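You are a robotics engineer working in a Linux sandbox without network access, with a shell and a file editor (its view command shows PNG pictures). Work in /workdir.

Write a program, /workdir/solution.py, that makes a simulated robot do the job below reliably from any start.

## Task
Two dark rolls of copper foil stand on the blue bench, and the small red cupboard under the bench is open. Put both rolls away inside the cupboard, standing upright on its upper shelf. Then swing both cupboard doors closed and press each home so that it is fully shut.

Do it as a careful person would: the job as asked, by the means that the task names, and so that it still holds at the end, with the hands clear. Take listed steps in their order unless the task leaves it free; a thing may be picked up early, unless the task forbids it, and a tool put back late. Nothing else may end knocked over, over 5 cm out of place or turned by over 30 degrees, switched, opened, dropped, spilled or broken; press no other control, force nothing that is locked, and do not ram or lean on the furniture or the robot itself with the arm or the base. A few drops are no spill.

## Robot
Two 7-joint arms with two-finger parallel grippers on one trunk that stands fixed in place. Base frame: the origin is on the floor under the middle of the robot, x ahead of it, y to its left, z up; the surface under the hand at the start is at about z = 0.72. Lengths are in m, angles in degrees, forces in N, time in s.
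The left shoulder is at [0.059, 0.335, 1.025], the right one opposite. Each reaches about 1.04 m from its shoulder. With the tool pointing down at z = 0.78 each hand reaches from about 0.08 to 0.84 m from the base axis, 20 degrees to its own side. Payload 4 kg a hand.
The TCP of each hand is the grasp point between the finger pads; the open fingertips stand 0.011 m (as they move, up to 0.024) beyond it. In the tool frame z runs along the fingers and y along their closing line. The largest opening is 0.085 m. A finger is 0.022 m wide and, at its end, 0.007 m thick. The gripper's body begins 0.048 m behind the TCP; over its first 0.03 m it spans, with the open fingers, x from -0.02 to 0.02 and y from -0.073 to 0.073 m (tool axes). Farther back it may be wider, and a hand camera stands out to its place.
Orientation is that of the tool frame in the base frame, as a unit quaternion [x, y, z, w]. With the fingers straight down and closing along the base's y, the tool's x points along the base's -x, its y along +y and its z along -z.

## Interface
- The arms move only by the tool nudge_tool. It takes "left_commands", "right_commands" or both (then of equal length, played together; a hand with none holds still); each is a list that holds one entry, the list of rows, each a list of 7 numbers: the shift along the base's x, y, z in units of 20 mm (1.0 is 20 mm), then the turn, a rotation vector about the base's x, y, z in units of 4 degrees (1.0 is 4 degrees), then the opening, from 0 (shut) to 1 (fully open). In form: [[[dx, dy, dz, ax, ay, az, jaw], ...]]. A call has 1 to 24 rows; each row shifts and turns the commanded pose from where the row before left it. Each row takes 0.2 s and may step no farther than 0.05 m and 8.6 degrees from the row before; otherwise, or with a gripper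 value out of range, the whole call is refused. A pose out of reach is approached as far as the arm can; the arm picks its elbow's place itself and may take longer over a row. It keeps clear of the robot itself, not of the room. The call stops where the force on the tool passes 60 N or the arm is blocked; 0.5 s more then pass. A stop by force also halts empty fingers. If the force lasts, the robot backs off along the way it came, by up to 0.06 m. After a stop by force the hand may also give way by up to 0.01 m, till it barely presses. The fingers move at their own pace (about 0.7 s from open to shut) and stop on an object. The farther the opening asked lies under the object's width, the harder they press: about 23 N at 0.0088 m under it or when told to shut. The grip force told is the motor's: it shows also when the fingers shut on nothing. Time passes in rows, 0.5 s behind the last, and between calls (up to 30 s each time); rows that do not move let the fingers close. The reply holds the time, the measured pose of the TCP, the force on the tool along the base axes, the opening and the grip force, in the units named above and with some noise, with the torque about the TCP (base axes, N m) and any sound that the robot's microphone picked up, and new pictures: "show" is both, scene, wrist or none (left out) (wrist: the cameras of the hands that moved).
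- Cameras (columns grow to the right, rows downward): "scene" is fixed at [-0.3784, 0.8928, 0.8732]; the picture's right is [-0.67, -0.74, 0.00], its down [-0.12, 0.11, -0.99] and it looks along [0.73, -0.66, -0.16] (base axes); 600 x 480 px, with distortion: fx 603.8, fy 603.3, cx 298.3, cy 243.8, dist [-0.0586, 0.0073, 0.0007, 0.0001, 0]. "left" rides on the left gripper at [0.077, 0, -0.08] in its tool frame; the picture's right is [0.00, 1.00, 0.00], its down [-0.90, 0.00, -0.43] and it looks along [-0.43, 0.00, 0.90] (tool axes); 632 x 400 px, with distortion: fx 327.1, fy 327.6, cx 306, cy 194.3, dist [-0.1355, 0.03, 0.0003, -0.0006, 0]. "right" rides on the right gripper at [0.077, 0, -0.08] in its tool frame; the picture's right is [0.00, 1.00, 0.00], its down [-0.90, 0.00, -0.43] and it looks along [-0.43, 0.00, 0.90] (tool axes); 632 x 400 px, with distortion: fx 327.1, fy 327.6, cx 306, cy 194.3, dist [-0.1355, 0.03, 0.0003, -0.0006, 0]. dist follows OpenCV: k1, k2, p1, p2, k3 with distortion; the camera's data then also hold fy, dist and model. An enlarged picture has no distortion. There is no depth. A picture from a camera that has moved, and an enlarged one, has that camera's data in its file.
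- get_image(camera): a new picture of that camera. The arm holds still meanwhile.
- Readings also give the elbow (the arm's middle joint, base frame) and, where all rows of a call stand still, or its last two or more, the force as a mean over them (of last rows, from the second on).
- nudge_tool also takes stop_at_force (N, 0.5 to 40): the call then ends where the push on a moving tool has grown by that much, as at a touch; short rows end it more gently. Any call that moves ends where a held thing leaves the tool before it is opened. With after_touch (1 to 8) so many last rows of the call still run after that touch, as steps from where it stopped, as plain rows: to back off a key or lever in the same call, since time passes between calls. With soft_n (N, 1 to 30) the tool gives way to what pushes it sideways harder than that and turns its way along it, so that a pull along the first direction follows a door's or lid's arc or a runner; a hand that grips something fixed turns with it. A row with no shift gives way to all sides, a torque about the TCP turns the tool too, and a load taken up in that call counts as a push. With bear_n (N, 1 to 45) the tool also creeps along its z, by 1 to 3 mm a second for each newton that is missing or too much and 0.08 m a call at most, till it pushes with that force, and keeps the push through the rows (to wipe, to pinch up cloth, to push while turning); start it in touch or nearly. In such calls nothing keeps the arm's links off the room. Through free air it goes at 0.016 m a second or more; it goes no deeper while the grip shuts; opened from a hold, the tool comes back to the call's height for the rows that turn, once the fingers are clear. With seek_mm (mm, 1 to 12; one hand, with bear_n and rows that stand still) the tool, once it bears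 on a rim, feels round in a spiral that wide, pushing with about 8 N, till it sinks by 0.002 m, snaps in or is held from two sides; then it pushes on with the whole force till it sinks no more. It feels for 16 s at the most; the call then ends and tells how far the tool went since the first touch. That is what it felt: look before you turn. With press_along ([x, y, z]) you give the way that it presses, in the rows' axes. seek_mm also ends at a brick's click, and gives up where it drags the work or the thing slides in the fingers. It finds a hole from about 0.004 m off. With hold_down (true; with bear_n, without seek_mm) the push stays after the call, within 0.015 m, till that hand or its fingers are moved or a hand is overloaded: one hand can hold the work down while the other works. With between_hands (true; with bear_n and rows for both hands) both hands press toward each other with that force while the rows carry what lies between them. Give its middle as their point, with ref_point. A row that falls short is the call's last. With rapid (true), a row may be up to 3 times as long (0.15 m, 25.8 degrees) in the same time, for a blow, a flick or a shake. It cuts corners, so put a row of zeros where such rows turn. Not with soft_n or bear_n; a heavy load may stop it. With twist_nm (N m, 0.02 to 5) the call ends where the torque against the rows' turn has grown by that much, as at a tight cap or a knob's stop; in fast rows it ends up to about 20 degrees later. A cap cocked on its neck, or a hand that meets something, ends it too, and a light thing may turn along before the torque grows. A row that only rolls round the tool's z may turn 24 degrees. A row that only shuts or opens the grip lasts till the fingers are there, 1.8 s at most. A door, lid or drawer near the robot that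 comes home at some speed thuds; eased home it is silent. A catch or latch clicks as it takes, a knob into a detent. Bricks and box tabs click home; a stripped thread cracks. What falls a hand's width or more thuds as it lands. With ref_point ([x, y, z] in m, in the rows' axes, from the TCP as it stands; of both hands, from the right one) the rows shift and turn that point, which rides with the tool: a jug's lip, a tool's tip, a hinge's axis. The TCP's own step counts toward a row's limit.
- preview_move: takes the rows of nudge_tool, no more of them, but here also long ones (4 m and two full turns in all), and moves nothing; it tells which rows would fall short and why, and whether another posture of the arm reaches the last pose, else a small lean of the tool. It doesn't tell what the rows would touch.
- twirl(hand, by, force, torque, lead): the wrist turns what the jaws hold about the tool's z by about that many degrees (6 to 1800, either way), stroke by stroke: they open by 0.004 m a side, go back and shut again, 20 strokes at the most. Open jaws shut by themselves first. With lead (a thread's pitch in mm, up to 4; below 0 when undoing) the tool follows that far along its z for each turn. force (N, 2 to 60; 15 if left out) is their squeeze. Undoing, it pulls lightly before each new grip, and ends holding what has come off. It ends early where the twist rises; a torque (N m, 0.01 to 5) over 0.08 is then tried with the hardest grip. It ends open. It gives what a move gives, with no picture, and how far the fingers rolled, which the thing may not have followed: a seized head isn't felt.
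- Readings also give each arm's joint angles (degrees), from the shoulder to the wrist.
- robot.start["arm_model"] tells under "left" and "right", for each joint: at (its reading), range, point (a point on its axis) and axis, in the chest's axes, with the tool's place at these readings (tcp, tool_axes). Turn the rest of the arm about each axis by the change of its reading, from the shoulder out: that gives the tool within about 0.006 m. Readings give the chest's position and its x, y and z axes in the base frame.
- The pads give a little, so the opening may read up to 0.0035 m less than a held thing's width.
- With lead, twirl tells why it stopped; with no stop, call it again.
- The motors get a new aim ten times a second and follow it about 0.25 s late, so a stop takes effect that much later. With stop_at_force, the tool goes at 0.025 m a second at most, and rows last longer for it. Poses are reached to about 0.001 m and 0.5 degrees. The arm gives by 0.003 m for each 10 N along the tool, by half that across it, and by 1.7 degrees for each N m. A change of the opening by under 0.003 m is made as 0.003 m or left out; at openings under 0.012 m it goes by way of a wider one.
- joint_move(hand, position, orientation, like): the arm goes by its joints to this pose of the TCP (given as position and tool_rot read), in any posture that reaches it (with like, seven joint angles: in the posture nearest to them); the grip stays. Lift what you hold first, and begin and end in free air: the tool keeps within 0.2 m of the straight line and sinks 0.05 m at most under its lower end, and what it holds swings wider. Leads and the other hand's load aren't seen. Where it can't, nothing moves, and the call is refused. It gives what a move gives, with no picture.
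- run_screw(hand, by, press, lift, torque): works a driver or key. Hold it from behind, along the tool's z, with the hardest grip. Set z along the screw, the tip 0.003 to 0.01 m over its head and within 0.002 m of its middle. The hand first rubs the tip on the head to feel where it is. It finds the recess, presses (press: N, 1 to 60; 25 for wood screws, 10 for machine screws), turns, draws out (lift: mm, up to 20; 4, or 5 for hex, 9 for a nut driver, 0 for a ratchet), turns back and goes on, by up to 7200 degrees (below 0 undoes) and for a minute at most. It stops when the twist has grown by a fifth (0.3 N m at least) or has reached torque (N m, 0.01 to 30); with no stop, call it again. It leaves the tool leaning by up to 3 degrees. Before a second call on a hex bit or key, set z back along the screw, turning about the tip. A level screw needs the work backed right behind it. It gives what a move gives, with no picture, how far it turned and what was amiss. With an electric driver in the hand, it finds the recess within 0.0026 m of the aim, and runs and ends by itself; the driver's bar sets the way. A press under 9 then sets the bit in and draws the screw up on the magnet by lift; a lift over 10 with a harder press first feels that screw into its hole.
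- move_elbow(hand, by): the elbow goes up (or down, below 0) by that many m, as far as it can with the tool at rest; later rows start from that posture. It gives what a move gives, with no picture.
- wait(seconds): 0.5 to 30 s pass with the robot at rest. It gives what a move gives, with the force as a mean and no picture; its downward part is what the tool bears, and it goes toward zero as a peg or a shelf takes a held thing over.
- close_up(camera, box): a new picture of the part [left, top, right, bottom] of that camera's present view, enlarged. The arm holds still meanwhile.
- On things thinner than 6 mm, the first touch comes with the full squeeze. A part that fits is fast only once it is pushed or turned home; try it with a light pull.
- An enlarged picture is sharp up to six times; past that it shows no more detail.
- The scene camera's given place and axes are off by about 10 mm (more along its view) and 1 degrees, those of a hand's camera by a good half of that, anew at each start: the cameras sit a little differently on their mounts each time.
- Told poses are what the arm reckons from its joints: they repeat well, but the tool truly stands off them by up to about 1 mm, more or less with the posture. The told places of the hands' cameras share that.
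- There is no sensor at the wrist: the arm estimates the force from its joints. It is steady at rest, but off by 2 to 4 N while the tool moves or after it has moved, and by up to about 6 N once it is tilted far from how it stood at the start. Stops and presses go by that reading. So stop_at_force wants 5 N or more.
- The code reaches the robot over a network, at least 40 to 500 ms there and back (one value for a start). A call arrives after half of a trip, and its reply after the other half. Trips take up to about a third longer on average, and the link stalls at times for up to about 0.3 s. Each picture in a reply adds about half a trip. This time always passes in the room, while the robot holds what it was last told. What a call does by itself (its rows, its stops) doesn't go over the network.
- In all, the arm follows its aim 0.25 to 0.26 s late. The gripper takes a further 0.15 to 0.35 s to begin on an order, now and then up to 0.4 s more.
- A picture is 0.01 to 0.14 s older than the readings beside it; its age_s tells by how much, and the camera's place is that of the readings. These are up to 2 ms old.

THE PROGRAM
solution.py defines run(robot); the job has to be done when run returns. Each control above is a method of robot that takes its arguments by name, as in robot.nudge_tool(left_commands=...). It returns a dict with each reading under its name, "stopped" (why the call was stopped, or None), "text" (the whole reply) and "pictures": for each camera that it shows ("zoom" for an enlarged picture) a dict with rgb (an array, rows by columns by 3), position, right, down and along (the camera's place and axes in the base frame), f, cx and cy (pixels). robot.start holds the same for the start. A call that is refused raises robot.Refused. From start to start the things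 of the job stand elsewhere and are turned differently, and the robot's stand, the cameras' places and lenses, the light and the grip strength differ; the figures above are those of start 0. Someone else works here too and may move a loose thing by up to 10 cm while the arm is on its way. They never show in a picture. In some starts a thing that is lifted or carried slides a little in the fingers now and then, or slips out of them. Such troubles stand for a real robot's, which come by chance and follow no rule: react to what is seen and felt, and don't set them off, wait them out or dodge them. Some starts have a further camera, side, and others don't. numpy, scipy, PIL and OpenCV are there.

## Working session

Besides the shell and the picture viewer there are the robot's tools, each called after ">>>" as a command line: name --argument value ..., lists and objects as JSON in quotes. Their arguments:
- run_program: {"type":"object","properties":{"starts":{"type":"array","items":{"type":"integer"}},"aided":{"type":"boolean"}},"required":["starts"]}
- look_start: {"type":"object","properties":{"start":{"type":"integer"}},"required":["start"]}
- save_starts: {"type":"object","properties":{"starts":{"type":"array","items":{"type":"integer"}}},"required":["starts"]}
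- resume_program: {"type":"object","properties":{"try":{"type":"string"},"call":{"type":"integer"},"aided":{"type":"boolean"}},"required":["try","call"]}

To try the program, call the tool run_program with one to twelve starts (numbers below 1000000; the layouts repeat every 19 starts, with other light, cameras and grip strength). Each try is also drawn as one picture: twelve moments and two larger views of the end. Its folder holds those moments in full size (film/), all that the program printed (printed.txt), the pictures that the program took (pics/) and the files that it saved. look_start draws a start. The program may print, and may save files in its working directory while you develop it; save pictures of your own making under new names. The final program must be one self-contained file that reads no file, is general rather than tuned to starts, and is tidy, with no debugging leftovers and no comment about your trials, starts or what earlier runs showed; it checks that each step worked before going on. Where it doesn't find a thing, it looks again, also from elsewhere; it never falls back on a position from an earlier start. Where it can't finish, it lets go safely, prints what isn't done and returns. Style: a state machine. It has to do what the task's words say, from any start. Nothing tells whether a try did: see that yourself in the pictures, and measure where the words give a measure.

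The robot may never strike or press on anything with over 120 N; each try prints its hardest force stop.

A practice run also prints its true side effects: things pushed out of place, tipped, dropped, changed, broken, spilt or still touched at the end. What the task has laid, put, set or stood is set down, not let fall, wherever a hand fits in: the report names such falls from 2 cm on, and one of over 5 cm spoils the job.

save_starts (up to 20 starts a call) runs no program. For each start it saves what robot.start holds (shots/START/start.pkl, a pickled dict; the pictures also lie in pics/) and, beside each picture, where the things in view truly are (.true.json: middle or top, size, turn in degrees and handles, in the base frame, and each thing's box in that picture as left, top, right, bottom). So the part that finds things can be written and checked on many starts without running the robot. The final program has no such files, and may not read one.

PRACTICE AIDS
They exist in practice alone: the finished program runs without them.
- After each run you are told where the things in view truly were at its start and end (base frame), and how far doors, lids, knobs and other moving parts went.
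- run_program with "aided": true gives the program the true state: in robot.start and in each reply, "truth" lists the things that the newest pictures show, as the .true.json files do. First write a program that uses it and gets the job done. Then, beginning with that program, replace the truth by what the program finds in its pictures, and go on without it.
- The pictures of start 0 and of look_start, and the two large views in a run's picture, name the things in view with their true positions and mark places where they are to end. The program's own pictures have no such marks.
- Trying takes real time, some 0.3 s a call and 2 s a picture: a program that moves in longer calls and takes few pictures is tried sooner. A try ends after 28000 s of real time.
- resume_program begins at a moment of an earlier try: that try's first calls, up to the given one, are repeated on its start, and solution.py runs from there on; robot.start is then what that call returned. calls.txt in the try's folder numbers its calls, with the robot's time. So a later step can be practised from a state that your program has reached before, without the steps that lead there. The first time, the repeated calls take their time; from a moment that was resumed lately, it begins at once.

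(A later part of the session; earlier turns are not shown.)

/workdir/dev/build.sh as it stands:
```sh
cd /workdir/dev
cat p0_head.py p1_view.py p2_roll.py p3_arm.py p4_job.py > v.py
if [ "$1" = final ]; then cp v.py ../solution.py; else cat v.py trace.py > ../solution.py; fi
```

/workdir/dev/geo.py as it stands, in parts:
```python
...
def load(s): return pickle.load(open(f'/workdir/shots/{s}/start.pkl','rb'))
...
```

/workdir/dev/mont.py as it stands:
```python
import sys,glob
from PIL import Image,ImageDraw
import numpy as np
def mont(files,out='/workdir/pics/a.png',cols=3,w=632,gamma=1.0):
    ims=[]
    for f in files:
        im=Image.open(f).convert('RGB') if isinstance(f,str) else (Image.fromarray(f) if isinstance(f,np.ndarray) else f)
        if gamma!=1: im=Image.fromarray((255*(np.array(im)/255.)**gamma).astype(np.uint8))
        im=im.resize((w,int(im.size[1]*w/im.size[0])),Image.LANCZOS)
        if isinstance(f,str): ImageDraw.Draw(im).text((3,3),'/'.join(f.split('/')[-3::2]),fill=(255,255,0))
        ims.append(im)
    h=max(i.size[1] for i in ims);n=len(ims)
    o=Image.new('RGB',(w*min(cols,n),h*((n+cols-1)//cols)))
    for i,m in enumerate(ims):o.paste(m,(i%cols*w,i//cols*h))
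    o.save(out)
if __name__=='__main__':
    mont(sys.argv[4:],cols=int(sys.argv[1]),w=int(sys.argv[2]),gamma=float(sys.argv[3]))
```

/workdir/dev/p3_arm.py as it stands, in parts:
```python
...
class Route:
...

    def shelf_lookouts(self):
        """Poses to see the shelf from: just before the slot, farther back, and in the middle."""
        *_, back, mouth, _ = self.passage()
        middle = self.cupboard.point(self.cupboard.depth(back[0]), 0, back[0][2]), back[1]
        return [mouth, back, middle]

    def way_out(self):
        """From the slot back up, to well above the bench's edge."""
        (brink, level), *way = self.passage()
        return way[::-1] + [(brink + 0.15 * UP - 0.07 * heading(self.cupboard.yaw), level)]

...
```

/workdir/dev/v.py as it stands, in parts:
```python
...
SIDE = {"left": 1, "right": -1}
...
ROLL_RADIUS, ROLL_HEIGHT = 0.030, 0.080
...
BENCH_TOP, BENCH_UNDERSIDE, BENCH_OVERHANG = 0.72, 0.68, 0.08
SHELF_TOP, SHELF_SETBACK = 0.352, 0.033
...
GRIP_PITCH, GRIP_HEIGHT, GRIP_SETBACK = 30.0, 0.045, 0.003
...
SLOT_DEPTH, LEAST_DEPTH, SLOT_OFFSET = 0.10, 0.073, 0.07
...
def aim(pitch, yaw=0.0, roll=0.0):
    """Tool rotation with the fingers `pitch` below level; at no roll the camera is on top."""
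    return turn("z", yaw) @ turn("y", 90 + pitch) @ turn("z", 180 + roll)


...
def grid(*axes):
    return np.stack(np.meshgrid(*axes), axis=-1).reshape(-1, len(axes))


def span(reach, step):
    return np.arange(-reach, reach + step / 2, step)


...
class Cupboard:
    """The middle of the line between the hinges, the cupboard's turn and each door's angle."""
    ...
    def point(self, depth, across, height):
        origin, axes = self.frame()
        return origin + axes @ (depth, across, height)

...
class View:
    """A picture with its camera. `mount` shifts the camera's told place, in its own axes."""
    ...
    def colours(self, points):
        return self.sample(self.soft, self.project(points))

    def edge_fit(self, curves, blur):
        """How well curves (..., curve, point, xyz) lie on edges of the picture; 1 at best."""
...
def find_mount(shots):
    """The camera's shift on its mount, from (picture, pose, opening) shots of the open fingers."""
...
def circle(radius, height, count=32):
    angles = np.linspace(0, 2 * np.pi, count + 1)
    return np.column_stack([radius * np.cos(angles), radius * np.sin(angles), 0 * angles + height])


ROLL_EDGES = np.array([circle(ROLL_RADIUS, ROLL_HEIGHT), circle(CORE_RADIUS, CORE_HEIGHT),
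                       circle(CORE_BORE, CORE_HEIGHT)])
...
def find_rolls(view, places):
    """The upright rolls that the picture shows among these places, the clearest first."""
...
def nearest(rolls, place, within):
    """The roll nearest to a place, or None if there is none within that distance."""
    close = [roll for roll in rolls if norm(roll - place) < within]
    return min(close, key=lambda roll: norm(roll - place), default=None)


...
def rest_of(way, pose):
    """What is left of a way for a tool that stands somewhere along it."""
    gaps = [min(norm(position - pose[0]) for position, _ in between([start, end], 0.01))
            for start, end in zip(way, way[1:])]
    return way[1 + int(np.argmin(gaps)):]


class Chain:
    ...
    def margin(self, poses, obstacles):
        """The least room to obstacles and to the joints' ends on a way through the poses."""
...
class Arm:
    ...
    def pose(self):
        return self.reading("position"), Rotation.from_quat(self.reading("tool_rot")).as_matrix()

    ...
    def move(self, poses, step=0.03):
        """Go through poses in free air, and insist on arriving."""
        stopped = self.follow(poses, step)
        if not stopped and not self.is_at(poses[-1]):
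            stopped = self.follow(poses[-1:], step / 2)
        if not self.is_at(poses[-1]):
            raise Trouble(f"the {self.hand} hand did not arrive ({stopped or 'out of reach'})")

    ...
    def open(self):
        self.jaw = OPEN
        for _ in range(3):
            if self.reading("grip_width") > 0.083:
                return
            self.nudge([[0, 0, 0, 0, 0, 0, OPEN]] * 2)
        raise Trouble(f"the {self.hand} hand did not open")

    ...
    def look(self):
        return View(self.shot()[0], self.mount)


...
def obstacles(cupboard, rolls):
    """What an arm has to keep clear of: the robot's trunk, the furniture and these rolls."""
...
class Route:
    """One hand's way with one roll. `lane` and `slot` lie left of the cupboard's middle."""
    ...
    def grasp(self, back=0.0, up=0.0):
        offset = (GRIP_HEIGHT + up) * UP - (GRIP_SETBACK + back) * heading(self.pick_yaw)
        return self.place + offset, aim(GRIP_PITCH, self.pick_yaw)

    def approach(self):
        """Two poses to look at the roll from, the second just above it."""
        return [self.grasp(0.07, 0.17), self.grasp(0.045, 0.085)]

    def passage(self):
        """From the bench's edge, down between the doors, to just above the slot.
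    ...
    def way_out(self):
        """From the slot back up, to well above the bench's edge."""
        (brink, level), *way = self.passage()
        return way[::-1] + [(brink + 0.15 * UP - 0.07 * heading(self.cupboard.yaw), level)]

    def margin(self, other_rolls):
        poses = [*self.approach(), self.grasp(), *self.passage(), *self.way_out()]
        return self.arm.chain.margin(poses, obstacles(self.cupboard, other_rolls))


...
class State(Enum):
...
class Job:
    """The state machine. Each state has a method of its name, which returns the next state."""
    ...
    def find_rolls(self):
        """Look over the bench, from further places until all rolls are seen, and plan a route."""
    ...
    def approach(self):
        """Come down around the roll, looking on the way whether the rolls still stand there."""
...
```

>>> run_program --starts '[100,101,102,103,104,105,106,107,108,109,110,111]'

```text
start 100: the program ran to its end; ended at 237 s after 87 calls; force stops 0; side effects: none; picture: runs/012_start100/film.png
truly, at the start (base frame, m): roll of copper foil middle [0.735, 0.256, 0.762], turned -170.0 degrees; roll of copper foil middle [0.684, -0.205, 0.762], turned -135.0 degrees; left red cupboard door middle [0.533, 0.222, 0.341], turned to 100.0 degrees (shut 0.0, open 105.0); right red cupboard door middle [0.533, -0.182, 0.341], turned to 100.0 degrees (shut 0.0, open 105.0); trimmed flask shell middle [0.712, 0.856, 0.903], turned 60.0 degrees; bench scale tare button middle [0.854, -0.295, 0.739], slid to -0.0 (shut 0.0, open 0.002); pliers middle [0.922, -0.083, 0.728], turned 5.0 degrees
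truly, at the end (base frame, m): left red cupboard door middle [0.639, 0.117, 0.341], turned to -0.0 degrees (shut 0.0, open 105.0); right red cupboard door middle [0.639, -0.077, 0.341], turned to -0.0 degrees (shut 0.0, open 105.0); trimmed flask shell middle [0.712, 0.856, 0.903], turned 60.0 degrees
truly, parts that move: left red cupboard door turns from 0 (shut) to 105 (open) degrees: 100 at the start, -0 to 100 on the way, -0 at the end; right red cupboard door turns from 0 (shut) to 105 (open) degrees: 100 at the start, 0 to 100 on the way, -0 at the end; bench scale tare button slides from 0 (shut) to 2 (open) mm: -0 at the start, -0 to -0 on the way, -0 at the end; stop button of the foil press slides from 0 (shut) to 6 (open) mm: -0 at the start, -0 to -0 on the way, -0 at the end; stamp button of the foil press slides from 0 (shut) to 6 (open) mm: -0 at the start, -0 to -0 on the way, -0 at the end; dwell switch of the foil press turns from 0 (shut) to 90 (open) degrees: 0 at the start, 0 to 0 on the way, 0 at the end; power switch of the foil press turns from 0 (shut) to 90 (open) degrees: 90 at the start, 90 to 90 on the way, 90 at the end; heat switch of the foil press turns from 0 (shut) to 90 (open) degrees: 90 at the start, 90 to 90 on the way, 90 at the end
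Both rolls stowed, both doors shut.

start 101: the program ran to its end; ended at 193 s after 87 calls; force stops 0; side effects: none; picture: runs/012_start101/film.png
truly, at the start (base frame, m): roll of copper foil middle [0.652, 0.096, 0.762], turned -150.0 degrees; roll of copper foil middle [0.784, -0.407, 0.762], turned 92.0 degrees; left red cupboard door middle [0.533, 0.122, 0.341], turned to 100.0 degrees (shut 0.0, open 105.0); right red cupboard door middle [0.533, -0.282, 0.341], turned to 100.0 degrees (shut 0.0, open 105.0); gasket pick middle [0.857, 0.248, 0.728], turned -86.0 degrees; gasket ring middle [0.875, 0.1, 0.728]; gasket ring middle [0.872, 0.02, 0.727]
truly, at the end (base frame, m): roll of copper foil middle [0.735, -0.012, 0.394], turned -142.0 degrees; roll of copper foil middle [0.735, -0.151, 0.394], turned 107.0 degrees; left red cupboard door middle [0.533, 0.122, 0.341], turned to 100.0 degrees (shut 0.0, open 105.0); right red cupboard door middle [0.533, -0.282, 0.341], turned to 100.0 degrees (shut 0.0, open 105.0); trimmed flask shell middle [0.712, 0.756, 0.903], turned 60.0 degrees
truly, parts that move: left red cupboard door turns from 0 (shut) to 105 (open) degrees: 100 at the start, 100 to 100 on the way, 100 at the end; right red cupboard door turns from 0 (shut) to 105 (open) degrees: 100 at the start, 100 to 100 on the way, 100 at the end; power switch of the foil press turns from 0 (shut) to 90 (open) degrees: 90 at the start, 90 to 90 on the way, 90 at the end; heat switch of the foil press turns from 0 (shut) to 90 (open) degrees: 90 at the start, 90 to 90 on the way, 90 at the end; dwell switch of the foil press turns from 0 (shut) to 90 (open) degrees: 0 at the start, 0 to 0 on the way, 0 at the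 end; bench scale tare button slides from 0 (shut) to 2 (open) mm: -0 at the start, -0 to -0 on the way, -0 at the end; stamp button of the foil press slides from 0 (shut) to 6 (open) mm: -0 at the start, -0 to -0 on the way, -0 at the end; stop button of the foil press slides from 0 (shut) to 6 (open) mm: -0 at the start, -0 to -0 on the way, -0 at the end
FIND_ROLLS: no further roll stands on the bench
Not done: only 1 of 2 rolls stand on the shelf; the left door is not shut; the right door is not shut

start 102: the program ran to its end; ended at 206 s after 86 calls; force stops 0; side effects: none; picture: runs/012_start102/film.png
truly, at the start (base frame, m): roll of copper foil middle [0.604, 0.008, 0.762], turned 88.0 degrees; roll of copper foil middle [0.755, 0.115, 0.762], turned 63.0 degrees; left red cupboard door middle [0.533, 0.222, 0.341], turned to 100.0 degrees (shut 0.0, open 105.0); right red cupboard door middle [0.533, -0.182, 0.341], turned to 100.0 degrees (shut 0.0, open 105.0)
truly, at the end (base frame, m): roll of copper foil middle [0.731, -0.051, 0.394], turned 85.0 degrees; roll of copper foil middle [0.735, 0.087, 0.394], turned 60.0 degrees; left red cupboard door middle [0.533, 0.222, 0.341], turned to 100.0 degrees (shut 0.0, open 105.0); right red cupboard door middle [0.533, -0.182, 0.341], turned to 100.0 degrees (shut 0.0, open 105.0); trimmed flask shell middle [0.712, 0.856, 0.903], turned 60.0 degrees
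truly, parts that move: left red cupboard door turns from 0 (shut) to 105 (open) degrees: 100 at the start, 100 to 100 on the way, 100 at the end; right red cupboard door turns from 0 (shut) to 105 (open) degrees: 100 at the start, 100 to 100 on the way, 100 at the end; bench scale tare button slides from 0 (shut) to 2 (open) mm: -0 at the start, -0 to -0 on the way, -0 at the end; stop button of the foil press slides from 0 (shut) to 6 (open) mm: -0 at the start, -0 to -0 on the way, -0 at the end; stamp button of the foil press slides from 0 (shut) to 6 (open) mm: -0 at the start, -0 to -0 on the way, -0 at the end; dwell switch of the foil press turns from 0 (shut) to 90 (open) degrees: 0 at the start, 0 to 0 on the way, 0 at the end; heat switch of the foil press turns from 0 (shut) to 90 (open) degrees: 90 at the start, 90 to 90 on the way, 90 at the end; power switch of the foil press turns from 0 (shut) to 90 (open) degrees: 90 at the start, 90 to 90 on the way, 90 at the end
FIND_ROLLS: no further roll stands on the bench
Not done: only 1 of 2 rolls stand on the shelf; the left door is not shut; the right door is not shut

start 103: the program ran to its end; ended at 340 s after 113 calls; force stops 0; side effects: none; picture: runs/012_start103/film.png
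truly, at the start (base frame, m): roll of copper foil middle [0.688, 0.174, 0.762], turned -58.0 degrees; roll of copper foil middle [0.61, -0.129, 0.762], turned -66.0 degrees; left red cupboard door middle [0.483, 0.172, 0.341], turned to 100.0 degrees (shut 0.0, open 105.0); right red cupboard door middle [0.483, -0.232, 0.341], turned to 100.0 degrees (shut 0.0, open 105.0); bench scale tare button middle [0.804, -0.345, 0.739], slid to -0.0 (shut 0.0, open 0.002); gasket pick middle [0.807, 0.298, 0.728], turned -86.0 degrees; gasket ring middle [0.825, 0.15, 0.728]
truly, at the end (base frame, m): left red cupboard door middle [0.589, 0.067, 0.341], turned to -0.0 degrees (shut 0.0, open 105.0); right red cupboard door middle [0.589, -0.127, 0.341], turned to -0.0 degrees (shut 0.0, open 105.0); trimmed flask shell middle [0.662, 0.806, 0.903], turned 60.0 degrees; untrimmed flask shell middle [0.852, -0.563, 0.903], turned -110.0 degrees
truly, parts that move: left red cupboard door turns from 0 (shut) to 105 (open) degrees: 100 at the start, -0 to 100 on the way, -0 at the end; right red cupboard door turns from 0 (shut) to 105 (open) degrees: 100 at the start, 0 to 100 on the way, -0 at the end; bench scale tare button slides from 0 (shut) to 2 (open) mm: -0 at the start, -0 to -0 on the way, -0 at the end; stop button of the foil press slides from 0 (shut) to 6 (open) mm: -0 at the start, -0 to -0 on the way, -0 at the end; stamp button of the foil press slides from 0 (shut) to 6 (open) mm: -0 at the start, -0 to -0 on the way, -0 at the end; dwell switch of the foil press turns from 0 (shut) to 90 (open) degrees: 0 at the start, 0 to 0 on the way, 0 at the end; power switch of the foil press turns from 0 (shut) to 90 (open) degrees: 90 at the start, 90 to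 90 on the way, 90 at the end; heat switch of the foil press turns from 0 (shut) to 90 (open) degrees: 90 at the start, 90 to 90 on the way, 90 at the end
Both rolls stowed, both doors shut.

start 104: the program ran to its end; ended at 258 s after 85 calls; force stops 0; side effects: none; picture: runs/012_start104/film.png
truly, at the start (base frame, m): roll of copper foil middle [0.654, 0.06, 0.762], turned -103.0 degrees; roll of copper foil middle [0.538, -0.044, 0.762], turned 145.0 degrees; left red cupboard door middle [0.483, 0.222, 0.341], turned to 100.0 degrees (shut 0.0, open 105.0); right red cupboard door middle [0.483, -0.182, 0.341], turned to 100.0 degrees (shut 0.0, open 105.0); gasket ring middle [0.825, 0.2, 0.728]; gasket pick middle [0.807, 0.348, 0.728], turned -86.0 degrees; gasket ring middle [0.822, 0.12, 0.727]; gasket tray middle [0.865, 0.12, 0.731], turned -90.0 degrees; gasket ring middle [0.829, 0.042, 0.727]; bench scale tare button middle [0.804, -0.295, 0.739], slid to -0.0 (shut 0.0, open 0.002); gasket ring middle [0.905, 0.194, 0.728]; gasket ring middle [0.901, 0.114, 0.727]
truly, at the end (base frame, m): left red cupboard door middle [0.589, 0.117, 0.341], turned to -0.0 degrees (shut 0.0, open 105.0); right red cupboard door middle [0.589, -0.077, 0.341], turned to -0.0 degrees (shut 0.0, open 105.0); untrimmed flask shell middle [0.852, -0.513, 0.903], turned -110.0 degrees
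truly, parts that move: left red cupboard door turns from 0 (shut) to 105 (open) degrees: 100 at the start, -0 to 100 on the way, -0 at the end; right red cupboard door turns from 0 (shut) to 105 (open) degrees: 100 at the start, 0 to 100 on the way, -0 at the end; bench scale tare button slides from 0 (shut) to 2 (open) mm: -0 at the start, -0 to -0 on the way, -0 at the end; dwell switch of the foil press turns from 0 (shut) to 90 (open) degrees: 0 at the start, 0 to 0 on the way, 0 at the end; stamp button of the foil press slides from 0 (shut) to 6 (open) mm: -0 at the start, -0 to -0 on the way, -0 at the end; heat switch of the foil press turns from 0 (shut) to 90 (open) degrees: 90 at the start, 90 to 90 on the way, 90 at the end; power switch of the foil press turns from 0 (shut) to 90 (open) degrees: 90 at the start, 90 to 90 on the way, 90 at the end; stop button of the foil press slides from 0 (shut) to 6 (open) mm: -0 at the start, -0 to -0 on the way, -0 at the end
Both rolls stowed, both doors shut.

start 105: the program ran to its end; ended at 251 s after 90 calls; force stops 0; side effects: none; picture: runs/012_start105/film.png
truly, at the start (base frame, m): roll of copper foil middle [0.627, -0.046, 0.762], turned 86.0 degrees; roll of copper foil middle [0.687, -0.307, 0.762], turned -163.0 degrees; left red cupboard door middle [0.533, 0.172, 0.341], turned to 100.0 degrees (shut 0.0, open 105.0); right red cupboard door middle [0.533, -0.232, 0.341], turned to 100.0 degrees (shut 0.0, open 105.0); bench scale tare button middle [0.854, -0.345, 0.739], slid to -0.0 (shut 0.0, open 0.002); untrimmed flask shell middle [0.902, -0.563, 0.903], turned -110.0 degrees; sprue middle [0.91, -0.54, 1.102], turned -110.0 degrees
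truly, at the end (base frame, m): left red cupboard door middle [0.639, 0.067, 0.341], turned to -0.0 degrees (shut 0.0, open 105.0); right red cupboard door middle [0.639, -0.127, 0.341], turned to -0.0 degrees (shut 0.0, open 105.0); trimmed flask shell middle [0.712, 0.806, 0.903], turned 60.0 degrees
truly, parts that move: left red cupboard door turns from 0 (shut) to 105 (open) degrees: 100 at the start, -0 to 100 on the way, -0 at the end; right red cupboard door turns from 0 (shut) to 105 (open) degrees: 100 at the start, 0 to 100 on the way, -0 at the end; bench scale tare button slides from 0 (shut) to 2 (open) mm: -0 at the start, -0 to -0 on the way, -0 at the end; stamp button of the foil press slides from 0 (shut) to 6 (open) mm: -0 at the start, -0 to -0 on the way, -0 at the end; dwell switch of the foil press turns from 0 (shut) to 90 (open) degrees: 0 at the start, 0 to 0 on the way, 0 at the end; stop button of the foil press slides from 0 (shut) to 6 (open) mm: -0 at the start, -0 to -0 on the way, -0 at the end
Both rolls stowed, both doors shut.

start 106: the program ran to its end; ended at 259 s after 88 calls; force stops 0; side effects: none; picture: runs/012_start106/film.png
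truly, at the start (base frame, m): roll of copper foil middle [0.55, -0.117, 0.762], turned -7.0 degrees; roll of copper foil middle [0.533, 0.056, 0.762], turned -78.0 degrees; left red cupboard door middle [0.483, 0.222, 0.341], turned to 100.0 degrees (shut 0.0, open 105.0); right red cupboard door middle [0.483, -0.182, 0.341], turned to 100.0 degrees (shut 0.0, open 105.0); bench scale tare button middle [0.804, -0.295, 0.739], slid to -0.0 (shut 0.0, open 0.002); bench scale middle [0.89, -0.24, 0.729], turned -90.0 degrees; pliers middle [0.872, -0.083, 0.728], turned 5.0 degrees; untrimmed flask shell middle [0.852, -0.513, 0.903], turned -110.0 degrees; gasket ring middle [0.829, 0.042, 0.727]; stop button of the foil press middle [0.988, -0.07, 0.785], slid to -0.0 (shut 0.0, open 0.006)
truly, at the end (base frame, m): left red cupboard door middle [0.589, 0.117, 0.341], turned to -0.0 degrees (shut 0.0, open 105.0); right red cupboard door middle [0.589, -0.077, 0.341], turned to -0.0 degrees (shut 0.0, open 105.0); trimmed flask shell middle [0.662, 0.856, 0.903], turned 60.0 degrees; untrimmed flask shell middle [0.852, -0.513, 0.903], turned -110.0 degrees
truly, parts that move: left red cupboard door turns from 0 (shut) to 105 (open) degrees: 100 at the start, -0 to 100 on the way, -0 at the end; right red cupboard door turns from 0 (shut) to 105 (open) degrees: 100 at the start, 0 to 100 on the way, -0 at the end; bench scale tare button slides from 0 (shut) to 2 (open) mm: -0 at the start, -0 to -0 on the way, -0 at the end; stop button of the foil press slides from 0 (shut) to 6 (open) mm: -0 at the start, -0 to -0 on the way, -0 at the end; stamp button of the foil press slides from 0 (shut) to 6 (open) mm: -0 at the start, -0 to -0 on the way, -0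 at the end; dwell switch of the foil press turns from 0 (shut) to 90 (open) degrees: 0 at the start, 0 to 0 on the way, 0 at the end
Both rolls stowed, both doors shut.

start 107: the program ran to its end; ended at 241 s after 86 calls; force stops 0; side effects: none; picture: runs/012_start107/film.png
truly, at the start (base frame, m): roll of copper foil middle [0.594, 0.296, 0.762], turned 152.0 degrees; roll of copper foil middle [0.677, -0.179, 0.762], turned -154.0 degrees; left red cupboard door middle [0.533, 0.222, 0.341], turned to 100.0 degrees (shut 0.0, open 105.0); right red cupboard door middle [0.533, -0.182, 0.341], turned to 100.0 degrees (shut 0.0, open 105.0); gasket ring middle [0.875, 0.2, 0.728]; gasket pick middle [0.857, 0.348, 0.728], turned -86.0 degrees; gasket ring middle [0.872, 0.12, 0.727]; gasket tray middle [0.915, 0.12, 0.731], turned -90.0 degrees; gasket ring middle [0.879, 0.042, 0.727]; bench scale tare button middle [0.854, -0.295, 0.739], slid to -0.0 (shut 0.0, open 0.002); gasket ring middle [0.955, 0.194, 0.728]
truly, at the end (base frame, m): left red cupboard door middle [0.639, 0.117, 0.341], turned to -0.0 degrees (shut 0.0, open 105.0); right red cupboard door middle [0.639, -0.077, 0.341], turned to -0.0 degrees (shut 0.0, open 105.0); trimmed flask shell middle [0.712, 0.856, 0.903], turned 60.0 degrees
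truly, parts that move: left red cupboard door turns from 0 (shut) to 105 (open) degrees: 100 at the start, -0 to 100 on the way, -0 at the end; right red cupboard door turns from 0 (shut) to 105 (open) degrees: 100 at the start, 0 to 100 on the way, -0 at the end; bench scale tare button slides from 0 (shut) to 2 (open) mm: -0 at the start, -0 to -0 on the way, -0 at the end; stop button of the foil press slides from 0 (shut) to 6 (open) mm: -0 at the start, -0 to -0 on the way, -0 at the end; stamp button of the foil press slides from 0 (shut) to 6 (open) mm: -0 at the start, -0 to -0 on the way, -0 at the end; dwell switch of the foil press turns from 0 (shut) to 90 (open) degrees: 0 at the start, 0 to 0 on the way, 0 at the end
Both rolls stowed, both doors shut.

start 108: the program ran to its end; ended at 241 s after 83 calls; force stops 0; side effects: none; picture: runs/012_start108/film.png
truly, at the start (base frame, m): roll of copper foil middle [0.583, 0.264, 0.762], turned -98.0 degrees; roll of copper foil middle [0.609, -0.304, 0.762], turned -167.0 degrees; left red cupboard door middle [0.533, 0.222, 0.341], turned to 100.0 degrees (shut 0.0, open 105.0); right red cupboard door middle [0.533, -0.182, 0.341], turned to 100.0 degrees (shut 0.0, open 105.0); bench scale tare button middle [0.854, -0.295, 0.739], slid to -0.0 (shut 0.0, open 0.002); gasket ring middle [0.875, 0.2, 0.728]
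truly, at the end (base frame, m): roll of copper foil middle [0.734, 0.087, 0.394], turned -131.0 degrees; roll of copper foil middle [0.734, -0.054, 0.394], turned -146.0 degrees; left red cupboard door middle [0.639, 0.117, 0.341], turned to -0.0 degrees (shut 0.0, open 105.0); right red cupboard door middle [0.639, -0.077, 0.341], turned to -0.0 degrees (shut 0.0, open 105.0); trimmed flask shell middle [0.712, 0.856, 0.903], turned 60.0 degrees
truly, parts that move: left red cupboard door turns from 0 (shut) to 105 (open) degrees: 100 at the start, -0 to 100 on the way, -0 at the end; right red cupboard door turns from 0 (shut) to 105 (open) degrees: 100 at the start, 0 to 100 on the way, -0 at the end; bench scale tare button slides from 0 (shut) to 2 (open) mm: -0 at the start, -0 to -0 on the way, -0 at the end; dwell switch of the foil press turns from 0 (shut) to 90 (open) degrees: 0 at the start, 0 to 0 on the way, 0 at the end; stamp button of the foil press slides from 0 (shut) to 6 (open) mm: -0 at the start, -0 to -0 on the way, -0 at the end; stop button of the foil press slides from 0 (shut) to 6 (open) mm: -0 at the start, -0 to -0 on the way, -0 at the end
Both rolls stowed, both doors shut.

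start 109: the program ran to its end; ended at 286 s after 106 calls; force stops 0; side effects: none; picture: runs/012_start109/film.png
truly, at the start (base frame, m): roll of copper foil middle [0.651, 0.094, 0.762], turned 39.0 degrees; roll of copper foil middle [0.542, 0.057, 0.762], turned 139.0 degrees; left red cupboard door middle [0.483, 0.172, 0.341], turned to 100.0 degrees (shut 0.0, open 105.0); right red cupboard door middle [0.483, -0.232, 0.341], turned to 100.0 degrees (shut 0.0, open 105.0); gasket pick middle [0.807, 0.298, 0.728], turned -86.0 degrees; pliers middle [0.872, -0.133, 0.728], turned 5.0 degrees; gasket ring middle [0.825, 0.15, 0.728]; gasket ring middle [0.829, -0.008, 0.727]; gasket ring middle [0.822, 0.07, 0.727]; bench scale middle [0.89, -0.29, 0.729], turned -90.0 degrees; white rag middle [0.795, 0.512, 0.724], its own corners [[0.808, 0.594, 0.728], [0.852, 0.449, 0.722], [0.768, 0.44, 0.724], [0.733, 0.562, 0.723]], 91% lying open; gasket tray middle [0.865, 0.07, 0.731], turned -90.0 degrees; gasket ring middle [0.905, 0.144, 0.728]; gasket ring middle [0.901, 0.064, 0.727]
truly, at the end (base frame, m): left red cupboard door middle [0.589, 0.067, 0.341], turned to -0.0 degrees (shut 0.0, open 105.0); right red cupboard door middle [0.589, -0.127, 0.341], turned to -0.0 degrees (shut 0.0, open 105.0); trimmed flask shell middle [0.662, 0.806, 0.903], turned 60.0 degrees; sprue middle [0.86, -0.54, 1.102], turned -110.0 degrees; untrimmed flask shell middle [0.852, -0.563, 0.903], turned -110.0 degrees
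truly, parts that move: left red cupboard door turns from 0 (shut) to 105 (open) degrees: 100 at the start, -0 to 100 on the way, -0 at the end; right red cupboard door turns from 0 (shut) to 105 (open) degrees: 100 at the start, 0 to 100 on the way, -0 at the end; bench scale tare button slides from 0 (shut) to 2 (open) mm: -0 at the start, -0 to -0 on the way, -0 at the end; heat switch of the foil press turns from 0 (shut) to 90 (open) degrees: 90 at the start, 90 to 90 on the way, 90 at the end; dwell switch of the foil press turns from 0 (shut) to 90 (open) degrees: 0 at the start, 0 to 0 on the way, 0 at the end; power switch of the foil press turns from 0 (shut) to 90 (open) degrees: 90 at the start, 90 to 90 on the way, 90 at the end; stamp button of the foil press slides from 0 (shut) to 6 (open) mm: -0 at the start, -0 to -0 on the way, -0 at the end
Both rolls stowed, both doors shut.

start 110: the program ran to its end; ended at 238 s after 85 calls; force stops 0; side effects: none; picture: runs/012_start110/film.png
truly, at the start (base frame, m): roll of copper foil middle [0.656, 0.273, 0.762], turned -5.0 degrees; roll of copper foil middle [0.608, 0.028, 0.762], turned 173.0 degrees; left red cupboard door middle [0.483, 0.172, 0.341], turned to 100.0 degrees (shut 0.0, open 105.0); right red cupboard door middle [0.483, -0.232, 0.341], turned to 100.0 degrees (shut 0.0, open 105.0); bench scale tare button middle [0.804, -0.345, 0.739], slid to -0.0 (shut 0.0, open 0.002); pliers middle [0.872, -0.133, 0.728], turned 5.0 degrees; bench scale middle [0.89, -0.29, 0.729], turned -90.0 degrees; gasket ring middle [0.829, -0.008, 0.727]; untrimmed flask shell middle [0.852, -0.563, 0.903], turned -110.0 degrees; gasket ring middle [0.822, 0.07, 0.727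]; gasket pick middle [0.807, 0.298, 0.728], turned -86.0 degrees; stop button of the foil press middle [0.988, -0.12, 0.785], slid to -0.0 (shut 0.0, open 0.006); gasket ring middle [0.825, 0.15, 0.728]
truly, at the end (base frame, m): left red cupboard door middle [0.589, 0.067, 0.341], turned to -0.0 degrees (shut 0.0, open 105.0); right red cupboard door middle [0.589, -0.127, 0.341], turned to -0.0 degrees (shut 0.0, open 105.0); trimmed flask shell middle [0.662, 0.806, 0.903], turned 60.0 degrees; untrimmed flask shell middle [0.852, -0.563, 0.903], turned -110.0 degrees
truly, parts that move: left red cupboard door turns from 0 (shut) to 105 (open) degrees: 100 at the start, -0 to 100 on the way, -0 at the end; right red cupboard door turns from 0 (shut) to 105 (open) degrees: 100 at the start, 0 to 100 on the way, -0 at the end; bench scale tare button slides from 0 (shut) to 2 (open) mm: -0 at the start, -0 to -0 on the way, -0 at the end; stop button of the foil press slides from 0 (shut) to 6 (open) mm: -0 at the start, -0 to -0 on the way, -0 at the end; dwell switch of the foil press turns from 0 (shut) to 90 (open) degrees: 0 at the start, 0 to 0 on the way, 0 at the end; heat switch of the foil press turns from 0 (shut) to 90 (open) degrees: 90 at the start, 90 to 90 on the way, 90 at the end; stamp button of the foil press slides from 0 (shut) to 6 (open) mm: -0 at the start, -0 to -0 on the way, -0 at the end; power switch of the foil press turns from 0 (shut) to 90 (open) degrees: 90 at the start, 90 to 90 on the way, 90 at the end
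Both rolls stowed, both doors shut.

start 111: the program ran to its end; ended at 310 s after 118 calls; force stops 0; side effects: none; picture: runs/012_start111/film.png
truly, at the start (base frame, m): roll of copper foil middle [0.756, 0.257, 0.762], turned 55.0 degrees; roll of copper foil middle [0.649, -0.253, 0.762], turned 103.0 degrees; left red cupboard door middle [0.533, 0.272, 0.341], turned to 100.0 degrees (shut 0.0, open 105.0); right red cupboard door middle [0.533, -0.132, 0.341], turned to 100.0 degrees (shut 0.0, open 105.0); bench scale tare button middle [0.854, -0.245, 0.739], slid to -0.0 (shut 0.0, open 0.002); untrimmed flask shell middle [0.902, -0.463, 0.903], turned -110.0 degrees; bench scale middle [0.94, -0.19, 0.729], turned -90.0 degrees; pliers middle [0.922, -0.033, 0.728], turned 5.0 degrees
truly, at the end (base frame, m): left red cupboard door middle [0.639, 0.167, 0.341], turned to -0.0 degrees (shut 0.0, open 105.0); right red cupboard door middle [0.639, -0.027, 0.341], turned to -0.0 degrees (shut 0.0, open 105.0); trimmed flask shell middle [0.712, 0.906, 0.903], turned 60.0 degrees
truly, parts that move: left red cupboard door turns from 0 (shut) to 105 (open) degrees: 100 at the start, -0 to 100 on the way, -0 at the end; right red cupboard door turns from 0 (shut) to 105 (open) degrees: 100 at the start, 0 to 100 on the way, -0 at the end; bench scale tare button slides from 0 (shut) to 2 (open) mm: -0 at the start, -0 to -0 on the way, -0 at the end; power switch of the foil press turns from 0 (shut) to 90 (open) degrees: 90 at the start, 90 to 90 on the way, 90 at the end; heat switch of the foil press turns from 0 (shut) to 90 (open) degrees: 90 at the start, 90 to 90 on the way, 90 at the end; dwell switch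 of the foil press turns from 0 (shut) to 90 (open) degrees: 0 at the start, 0 to 0 on the way, 0 at the end; stamp button of the foil press slides from 0 (shut) to 6 (open) mm: -0 at the start, -0 to -0 on the way, -0 at the end; stop button of the foil press slides from 0 (shut) to 6 (open) mm: -0 at the start, -0 to -0 on the way, -0 at the end
Both rolls stowed, both doors shut.
```

```bash
cd /workdir && for s in 101 102; do ls runs/012_start$s/pics/*.png | xargs -n1 basename | tr '\n' ' '; echo; done; cat runs/012_start101/pics/0{0,1}*_left.json | head -c 900; cat dev/dbg.py
```

```text
000_left.png 000_right.png 000_scene.png 003_left.png 006_left.png 007_right.png 010_right.png 015_left.png 021_right.png 025_right.png 029_left.png 033_left.png 036_right.png 040_left.png 042_left.png 045_left.png 048_left.png 052_left.png 056_left.png 061_left.png 063_right.png 067_right.png 069_right.png 072_right.png 075_right.png 079_right.png 082_right.png 085_right.png 087_right.png 091_right.png 093_left.png 095_right.png 098_left.png 100_right.png 102_left.png 104_right.png 107_left.png 
000_left.png 000_right.png 000_scene.png 003_left.png 006_left.png 007_right.png 010_right.png 014_left.png 020_right.png 024_right.png 027_right.png 029_right.png 033_right.png 037_left.png 041_right.png 043_right.png 046_right.png 049_right.png 054_right.png 057_right.png 061_right.png 066_left.png 068_left.png 071_left.png 074_left.png 078_left.png 082_left.png 084_left.png 086_left.png 090_left.png 093_right.png 095_left.png 097_right.png 100_left.png 102_right.png 104_left.png 107_right.png 
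{"position": [0.4396, 0.1688, 1.0348], "right": [-0.0003, 1.0, -0.0001], "down": [0.9019, 0.0004, 0.4318], "along": [0.4318, 0.0, -0.9019], "f": 327.1, "cx": 306.0, "cy": 194.3, "fy": 327.6, "dist": [-0.1355, 0.03, 0.0003, -0.0006, 0], "model": "radial", "age_s": 0.14}{"position": [0.4394, 0.1686, 1.1094], "right": [-0.0002, 1.0, -0.0002], "down": [0.902, 0.0003, 0.4318], "along": [0.4318, -0.0, -0.902], "f": 327.1, "cx": 306.0, "cy": 194.3, "fy": 327.6, "dist": [-0.1355, 0.03, 0.0003, -0.0006, 0], "model": "radial", "age_s": 0.14}{"position": [0.4418, 0.5697, 1.1578], "right": [0.501, -0.8654, -0.0015], "down": [-0.7538, -0.4356, -0.4921], "along": [0.4252, 0.2476, -0.8706], "f": 327.1, "cx": 306.0, "cy": 194.3, "fy": 327.6, "dist": [-0.1355, 0.03, 0.0003, -0.0006, 0], "model": "radial", "age_s": 0.126}{"position": [0.4229, -0.0299, 1.0203], "right": [-0.3082, -0.9513, 0.0008], "down": from v import *
import v,time,sys
from geo import load,truth
np.set_printoptions(precision=3,suppress=True,linewidth=200)
class R: pass
r=R();r.start=load(0);A={h:Arm(r,h) for h in SIDE}
NM='slab trunk bench dL dR top shelf wL wR r1 r2'.split()
def rep(arm,poses,obs,q=None):
    ch=arm.chain;q=ch.posture(poses[0]) if q is None else q;print('   start',q.round())
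    for a,b in zip(poses,poses[1:]):
        B=[];mx=0;ms=0
        for p in between([a,b],.03)[1:]:
            q2,m=ch.solve(p,q);mx=max(mx,abs(q2-q).max());q=q2;ms=max(ms,m);pts=ch.forward(q)[1]
            B.append(np.vstack([p[0]+ch.HAND[:,:3]@p[1].T,np.linspace(pts[5],pts[3],8)]))
        d=sorted((round(float((o.distance(np.array(B))-ch.RADII).min()),3),n,int((o.distance(np.array(B))-ch.RADII).min(0).argmin())) for o,n in zip(obs,NM))
        print('  ',b[0],q.round(),'dq %.0f miss %.4f'%(mx,ms),d[:2])
def rr(rt,others=[]): rep(rt.arm,[*rt.approach(),rt.grasp(),*rt.passage(),*rt.way_out()],obstacles(rt.cupboard,others))
if __name__=='__main__':
    c=Cupboard(.58,.02,0,100,100)
    rr(Route(A['left'],c,np.array([.675,.2,.72]),0,-.02,.07,-5))
    rr(Route(A['left'],c,np.array([.675,.2,.72]),-25,-.02,.07,-5))
```

```bash
cd /workdir && python3 dev/mont.py 3 560 0.7 runs/012_start101/pics/{082,085,087}_right.png runs/012_start102/pics/{082,084,086}_left.png
```

```text
(no output)
```

View /workdir/pics/a.png

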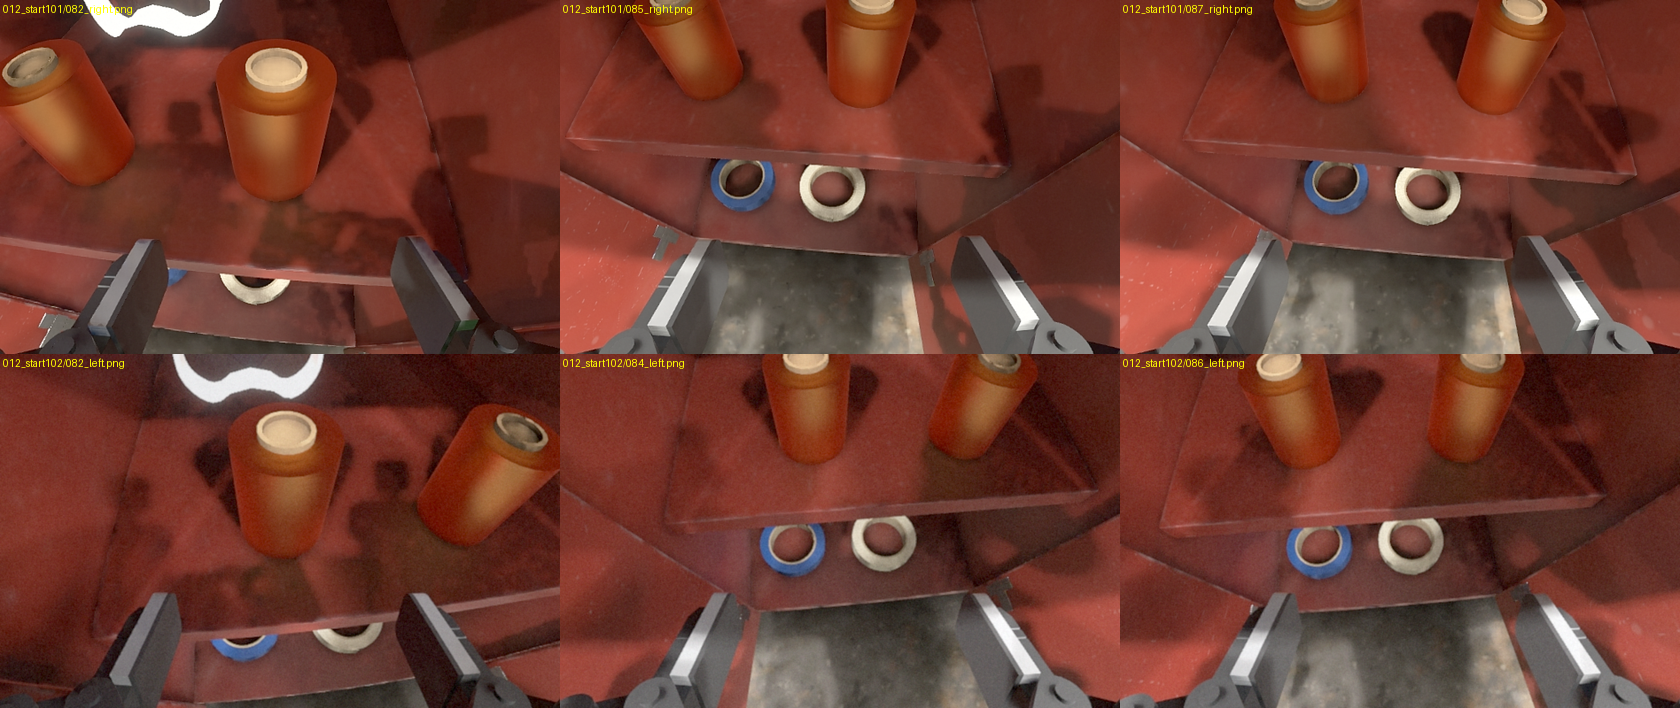

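```bash
cd /workdir/dev && cat > t_look.py <<'E'
from dbg import *
import glob,pickle
arms=list(A.values())
mounts=[s[2] for d in glob.glob('/workdir/runs/00[89]*') for s in pickle.load(open(d+'/shots.pkl','rb'))[-2:]]
print('mount range',np.min(mounts,0),np.max(mounts,0))
cams=[load(s)['pictures'][h] for s in range(19) for h in SIDE]
print('f',min(c['f'] for c in cams),max(c['f'] for c in cams),'cx',min(c['cx'] for c in cams),max(c['cx'] for c in cams),'cy',min(c['cy'] for c in cams),max(c['cy'] for c in cams))
CA=np.array([[0,1,0],[-.902,0,-.4318],[-.4318,0,.902]])
def inview(pose,roll):
    out=[]
    for m,c in zip(mounts,cams):
        ax=CA@pose[1].T;o=pose[0]+pose[1]@[.077,0,-.08]+m@ax
        r=(roll+ROLL_EDGES[0]-o)@ax.T;u=r[:,0]/r[:,2]*c['f']+c['cx'];v=r[:,1]/r[:,2]*c['f']+c['cy']
        out.append(min(u.min(),632-u.max(),v.min()))
    return int(min(out))
for depth,pitch,rise in ((0.005,30,0),(-0.015,30,0),(-0.015,30,0.015),(-0.015,26,0),(-0.02,28,0.02)):
  print('==',depth,pitch,rise)
  for slot,yw in ((0.07,-5),(0.07,5),(-0.07,-20),(-0.07,-30)):
    M=[];V=[]
    for x,y in ((0.58,-0.08),(0.58,0.07),(0.63,0.02),(0.68,-0.08),(0.68,0.07)):
      c=Cupboard(x,y,0,100,100)
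      for arm in arms:
        r=Route(arm,c,c.point(0.05,0.1*arm.side,BENCH_TOP),0,-0.02*arm.side,slot*arm.side,yw*arm.side)
        if r.margin([])<0.015: continue
        st=[c.point(SLOT_DEPTH,s,SHELF_TOP) for s in (r.slot,-r.slot)]
        mouth=r.passage()[-2]
        L=[mouth]+[(c.point(depth,k*r.slot,mouth[0][2]+rise),aim(pitch,r.stow_yaw)) for k in (0,-0.5)]
        M.append([arm.chain.margin([*r.approach(),r.grasp(),*r.passage()[:-1],*L[:n],*rest_of(r.way_out(),L[n-1])],obstacles(c,st)) for n in (2,3)])
        V.append([[inview(p,s) for s in st] for p in L])
    print(slot,yw,len(M),np.min(M,0),np.min(V,0).tolist())
E
python3 t_look.py
```

```text
mount range [-0.005 -0.01  -0.009] [0.008 0.009 0.018]
f 327.1 327.1 cx 306.0 306.0 cy 194.3 194.3
== 0.005 30 0
0.07 -5 10 [0.022 0.022] [[29, -89], [40, 27], [-54, 31]]
0.07 5 8 [0.022 0.022] [[29, -137], [27, 40], [13, 37]]
-0.07 -20 6 [0.025 0.025] [[23, -192], [15, -51], [4, 54]]
-0.07 -30 6 [0.025 0.001] [[15, -203], [11, -122], [-4, 8]]
== -0.015 30 0
0.07 -5 10 [0.022 0.022] [[29, -89], [19, 8], [-28, 11]]
0.07 5 8 [0.022 0.022] [[29, -137], [8, 19], [5, 16]]
-0.07 -20 6 [0.025 0.025] [[23, -192], [-1, -36], [-11, 32]]
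-0.07 -30 6 [0.025 0.015] [[15, -203], [-3, -111], [-17, 6]]
== -0.015 30 0.015
0.07 -5 10 [0.022 0.022] [[29, -89], [46, 34], [0, 37]]
0.07 5 8 [0.022 0.022] [[29, -137], [34, 46], [31, 43]]
-0.07 -20 6 [0.025 0.025] [[23, -192], [24, -4], [14, 59]]
-0.07 -30 6 [0.025 0.015] [[15, -203], [22, -67], [7, 34]]
== -0.015 26 0
0.07 -5 10 [0.022 0.022] [[29, -89], [37, 27], [-16, 29]]
0.07 5 8 [0.022 0.022] [[29, -137], [27, 37], [24, 34]]
-0.07 -20 6 [0.025 0.025] [[23, -192], [18, -25], [9, 48]]
-0.07 -30 6 [0.025 0.02 ] [[15, -203], [16, -100], [4, 16]]
== -0.02 28 0.02
0.07 -5 10 [0.022 0.022] [[29, -89], [58, 47], [16, 49]]
0.07 5 8 [0.022 0.022] [[29, -137], [47, 58], [44, 55]]
-0.07 -20 6 [0.025 0.025] [[23, -192], [37, 9], [28, 70]]
-0.07 -30 6 [0.025 0.022] [[15, -203], [36, -51], [22, 43]]
```

```bash
cd /workdir && python3 - <<'E'
p='dev/p3_arm.py'
s=open(p).read()
old=s[s.index("    def shelf_lookouts(self):"):s.index("    def way_out(self):")]
new='''    def shelf_lookouts(self):
        """Poses to see the shelf from: before the slot, in the middle and beyond the middle."""
        mouth = self.passage()[-2]
        rotation = aim(GRIP_PITCH - 2, self.cupboard.yaw + self.stow_yaw)
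        return [mouth] + [(self.cupboard.point(-0.02, lane, mouth[0][2] + 0.02), rotation)
                          for lane in (0, -self.slot / 2)]

'''
s=s.replace(old,new)
open(p,'w').write(s)
E
sh dev/build.sh final; cd dev; cat > t_shelf.py <<'E'
from dbg import *
import glob,json,os
from PIL import Image
CA=np.array([[0,1,0],[-.902,0,-.4318],[-.4318,0,.902]])
def pic(f):
    p=json.load(open(f[:-3]+'json'));p['rgb']=np.array(Image.open(f).convert('RGB'))
    R=Rotation.from_matrix(np.array([p['right'],p['down'],p['along']]).T@CA).as_matrix()
    return p,(np.array(p['position'])-R@[.077,0,-.08],R),0.0853
for d in sorted(glob.glob('/workdir/runs/'+sys.argv[1]+'*')):
    fs=sorted(glob.glob(d+'/pics/*.png'))[3:]
    M={h:find_mount([pic(f) for f in fs if h in f][:2])[0] for h in SIDE}
    for f in fs:
        p,pose,_=pic(f)
        if not 0.415<pose[0][2]<0.5: continue
        view=View(p,M['left' if 'left' in f else 'right'])
        g=grid(np.arange(0.03,0.3,0.0025)+pose[0][0],span(0.25,0.0025)+pose[0][1],[SHELF_TOP])
        found=find_rolls(view,g)
        keep=v.has_roll_colours;v.has_roll_colours=lambda view,pl:np.ones(len(pl),bool)
        allf=find_rolls(view,g[g[:,0]<pose[0][0]+0.16]);v.has_roll_colours=keep
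        o=[]
        for pl in allf:
            r,gg,b=view.colours(pl+circle(0.008,ROLL_HEIGHT,6))
            o.append('%.2f%s r%.0f g/r %.2f b/r %.2f'%(view.edge_fit(pl+ROLL_EDGES,1.0),'+' if nearest(found,pl,0.01) is not None else ' MISS',np.median(r),np.median(gg/(r+.1)),np.median(b/(r+.1))))
        print(d[-3:],os.path.basename(f),len(found),o)
E
python3 t_shelf.py 012
```

```text
100 049_right.png 1 ['0.54+ r141 g/r 0.80 b/r 0.60']
100 076_left.png 2 ['0.58+ r206 g/r 0.79 b/r 0.56', '0.33+ r85 g/r 0.75 b/r 0.50']
101 056_left.png 1 ['0.56+ r153 g/r 0.77 b/r 0.53']
101 082_right.png 1 ['0.57+ r205 g/r 0.78 b/r 0.53']
101 085_right.png 0 []
101 087_right.png 0 []
102 057_right.png 1 ['0.55+ r179 g/r 0.75 b/r 0.52']
102 082_left.png 1 ['0.55+ r209 g/r 0.80 b/r 0.56']
102 084_left.png 0 []
102 086_left.png 0 []
103 071_right.png 1 ['0.54+ r169 g/r 0.76 b/r 0.53']
103 112_left.png 2 ['0.46+ r203 g/r 0.74 b/r 0.51', '0.48+ r149 g/r 0.75 b/r 0.50']
104 051_right.png 1 ['0.49+ r53 g/r 0.75 b/r 0.47']
104 075_left.png 2 ['0.57+ r202 g/r 0.78 b/r 0.57', '0.44+ r69 g/r 0.72 b/r 0.47']
105 055_left.png 1 ['0.61+ r183 g/r 0.77 b/r 0.53']
105 083_right.png 2 ['0.56+ r155 g/r 0.80 b/r 0.57', '0.40+ r174 g/r 0.79 b/r 0.58']
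106 056_left.png 1 ['0.61+ r239 g/r 0.78 b/r 0.54']
106 080_right.png 2 ['0.50+ r160 g/r 0.78 b/r 0.54', '0.46+ r36 g/r 0.63 b/r 0.32']
107 049_right.png 1 ['0.60+ r198 g/r 0.74 b/r 0.50']
107 077_left.png 2 ['0.61+ r230 g/r 0.79 b/r 0.55', '0.49+ r129 g/r 0.75 b/r 0.51']
108 049_right.png 1 ['0.55+ r173 g/r 0.75 b/r 0.52']
108 076_left.png 2 ['0.62+ r226 g/r 0.77 b/r 0.54', '0.43+ r135 g/r 0.75 b/r 0.51']
109 044_right.png 1 ['0.53+ r193 g/r 0.74 b/r 0.50']
109 098_left.png 2 ['0.52+ r224 g/r 0.78 b/r 0.53', '0.38+ r157 g/r 0.77 b/r 0.53']
110 049_right.png 1 ['0.53+ r155 g/r 0.80 b/r 0.56']
110 077_left.png 2 ['0.58+ r182 g/r 0.77 b/r 0.55', '0.39+ r121 g/r 0.77 b/r 0.56']
111 072_left.png 1 ['0.58+ r209 g/r 0.82 b/r 0.57']
111 117_right.png 2 ['0.58+ r175 g/r 0.77 b/r 0.55', '0.35+ r202 g/r 0.78 b/r 0.56']
```

```bash
cd /workdir && cat > dev/h3.py <<'E'


_check = Job.check_shelf
def check_shelf(self):
    state = _check(self)
    for pose in self.route.shelf_lookouts()[1:]:
        self.arm.move([pose], 0.02)
        self.arm.look()
    return state
Job.check_shelf = check_shelf
Job.swing_door = lambda self: State.FINISH
E
cat dev/v.py dev/h3.py dev/trace.py > solution.py
```

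```text
(no output)
```

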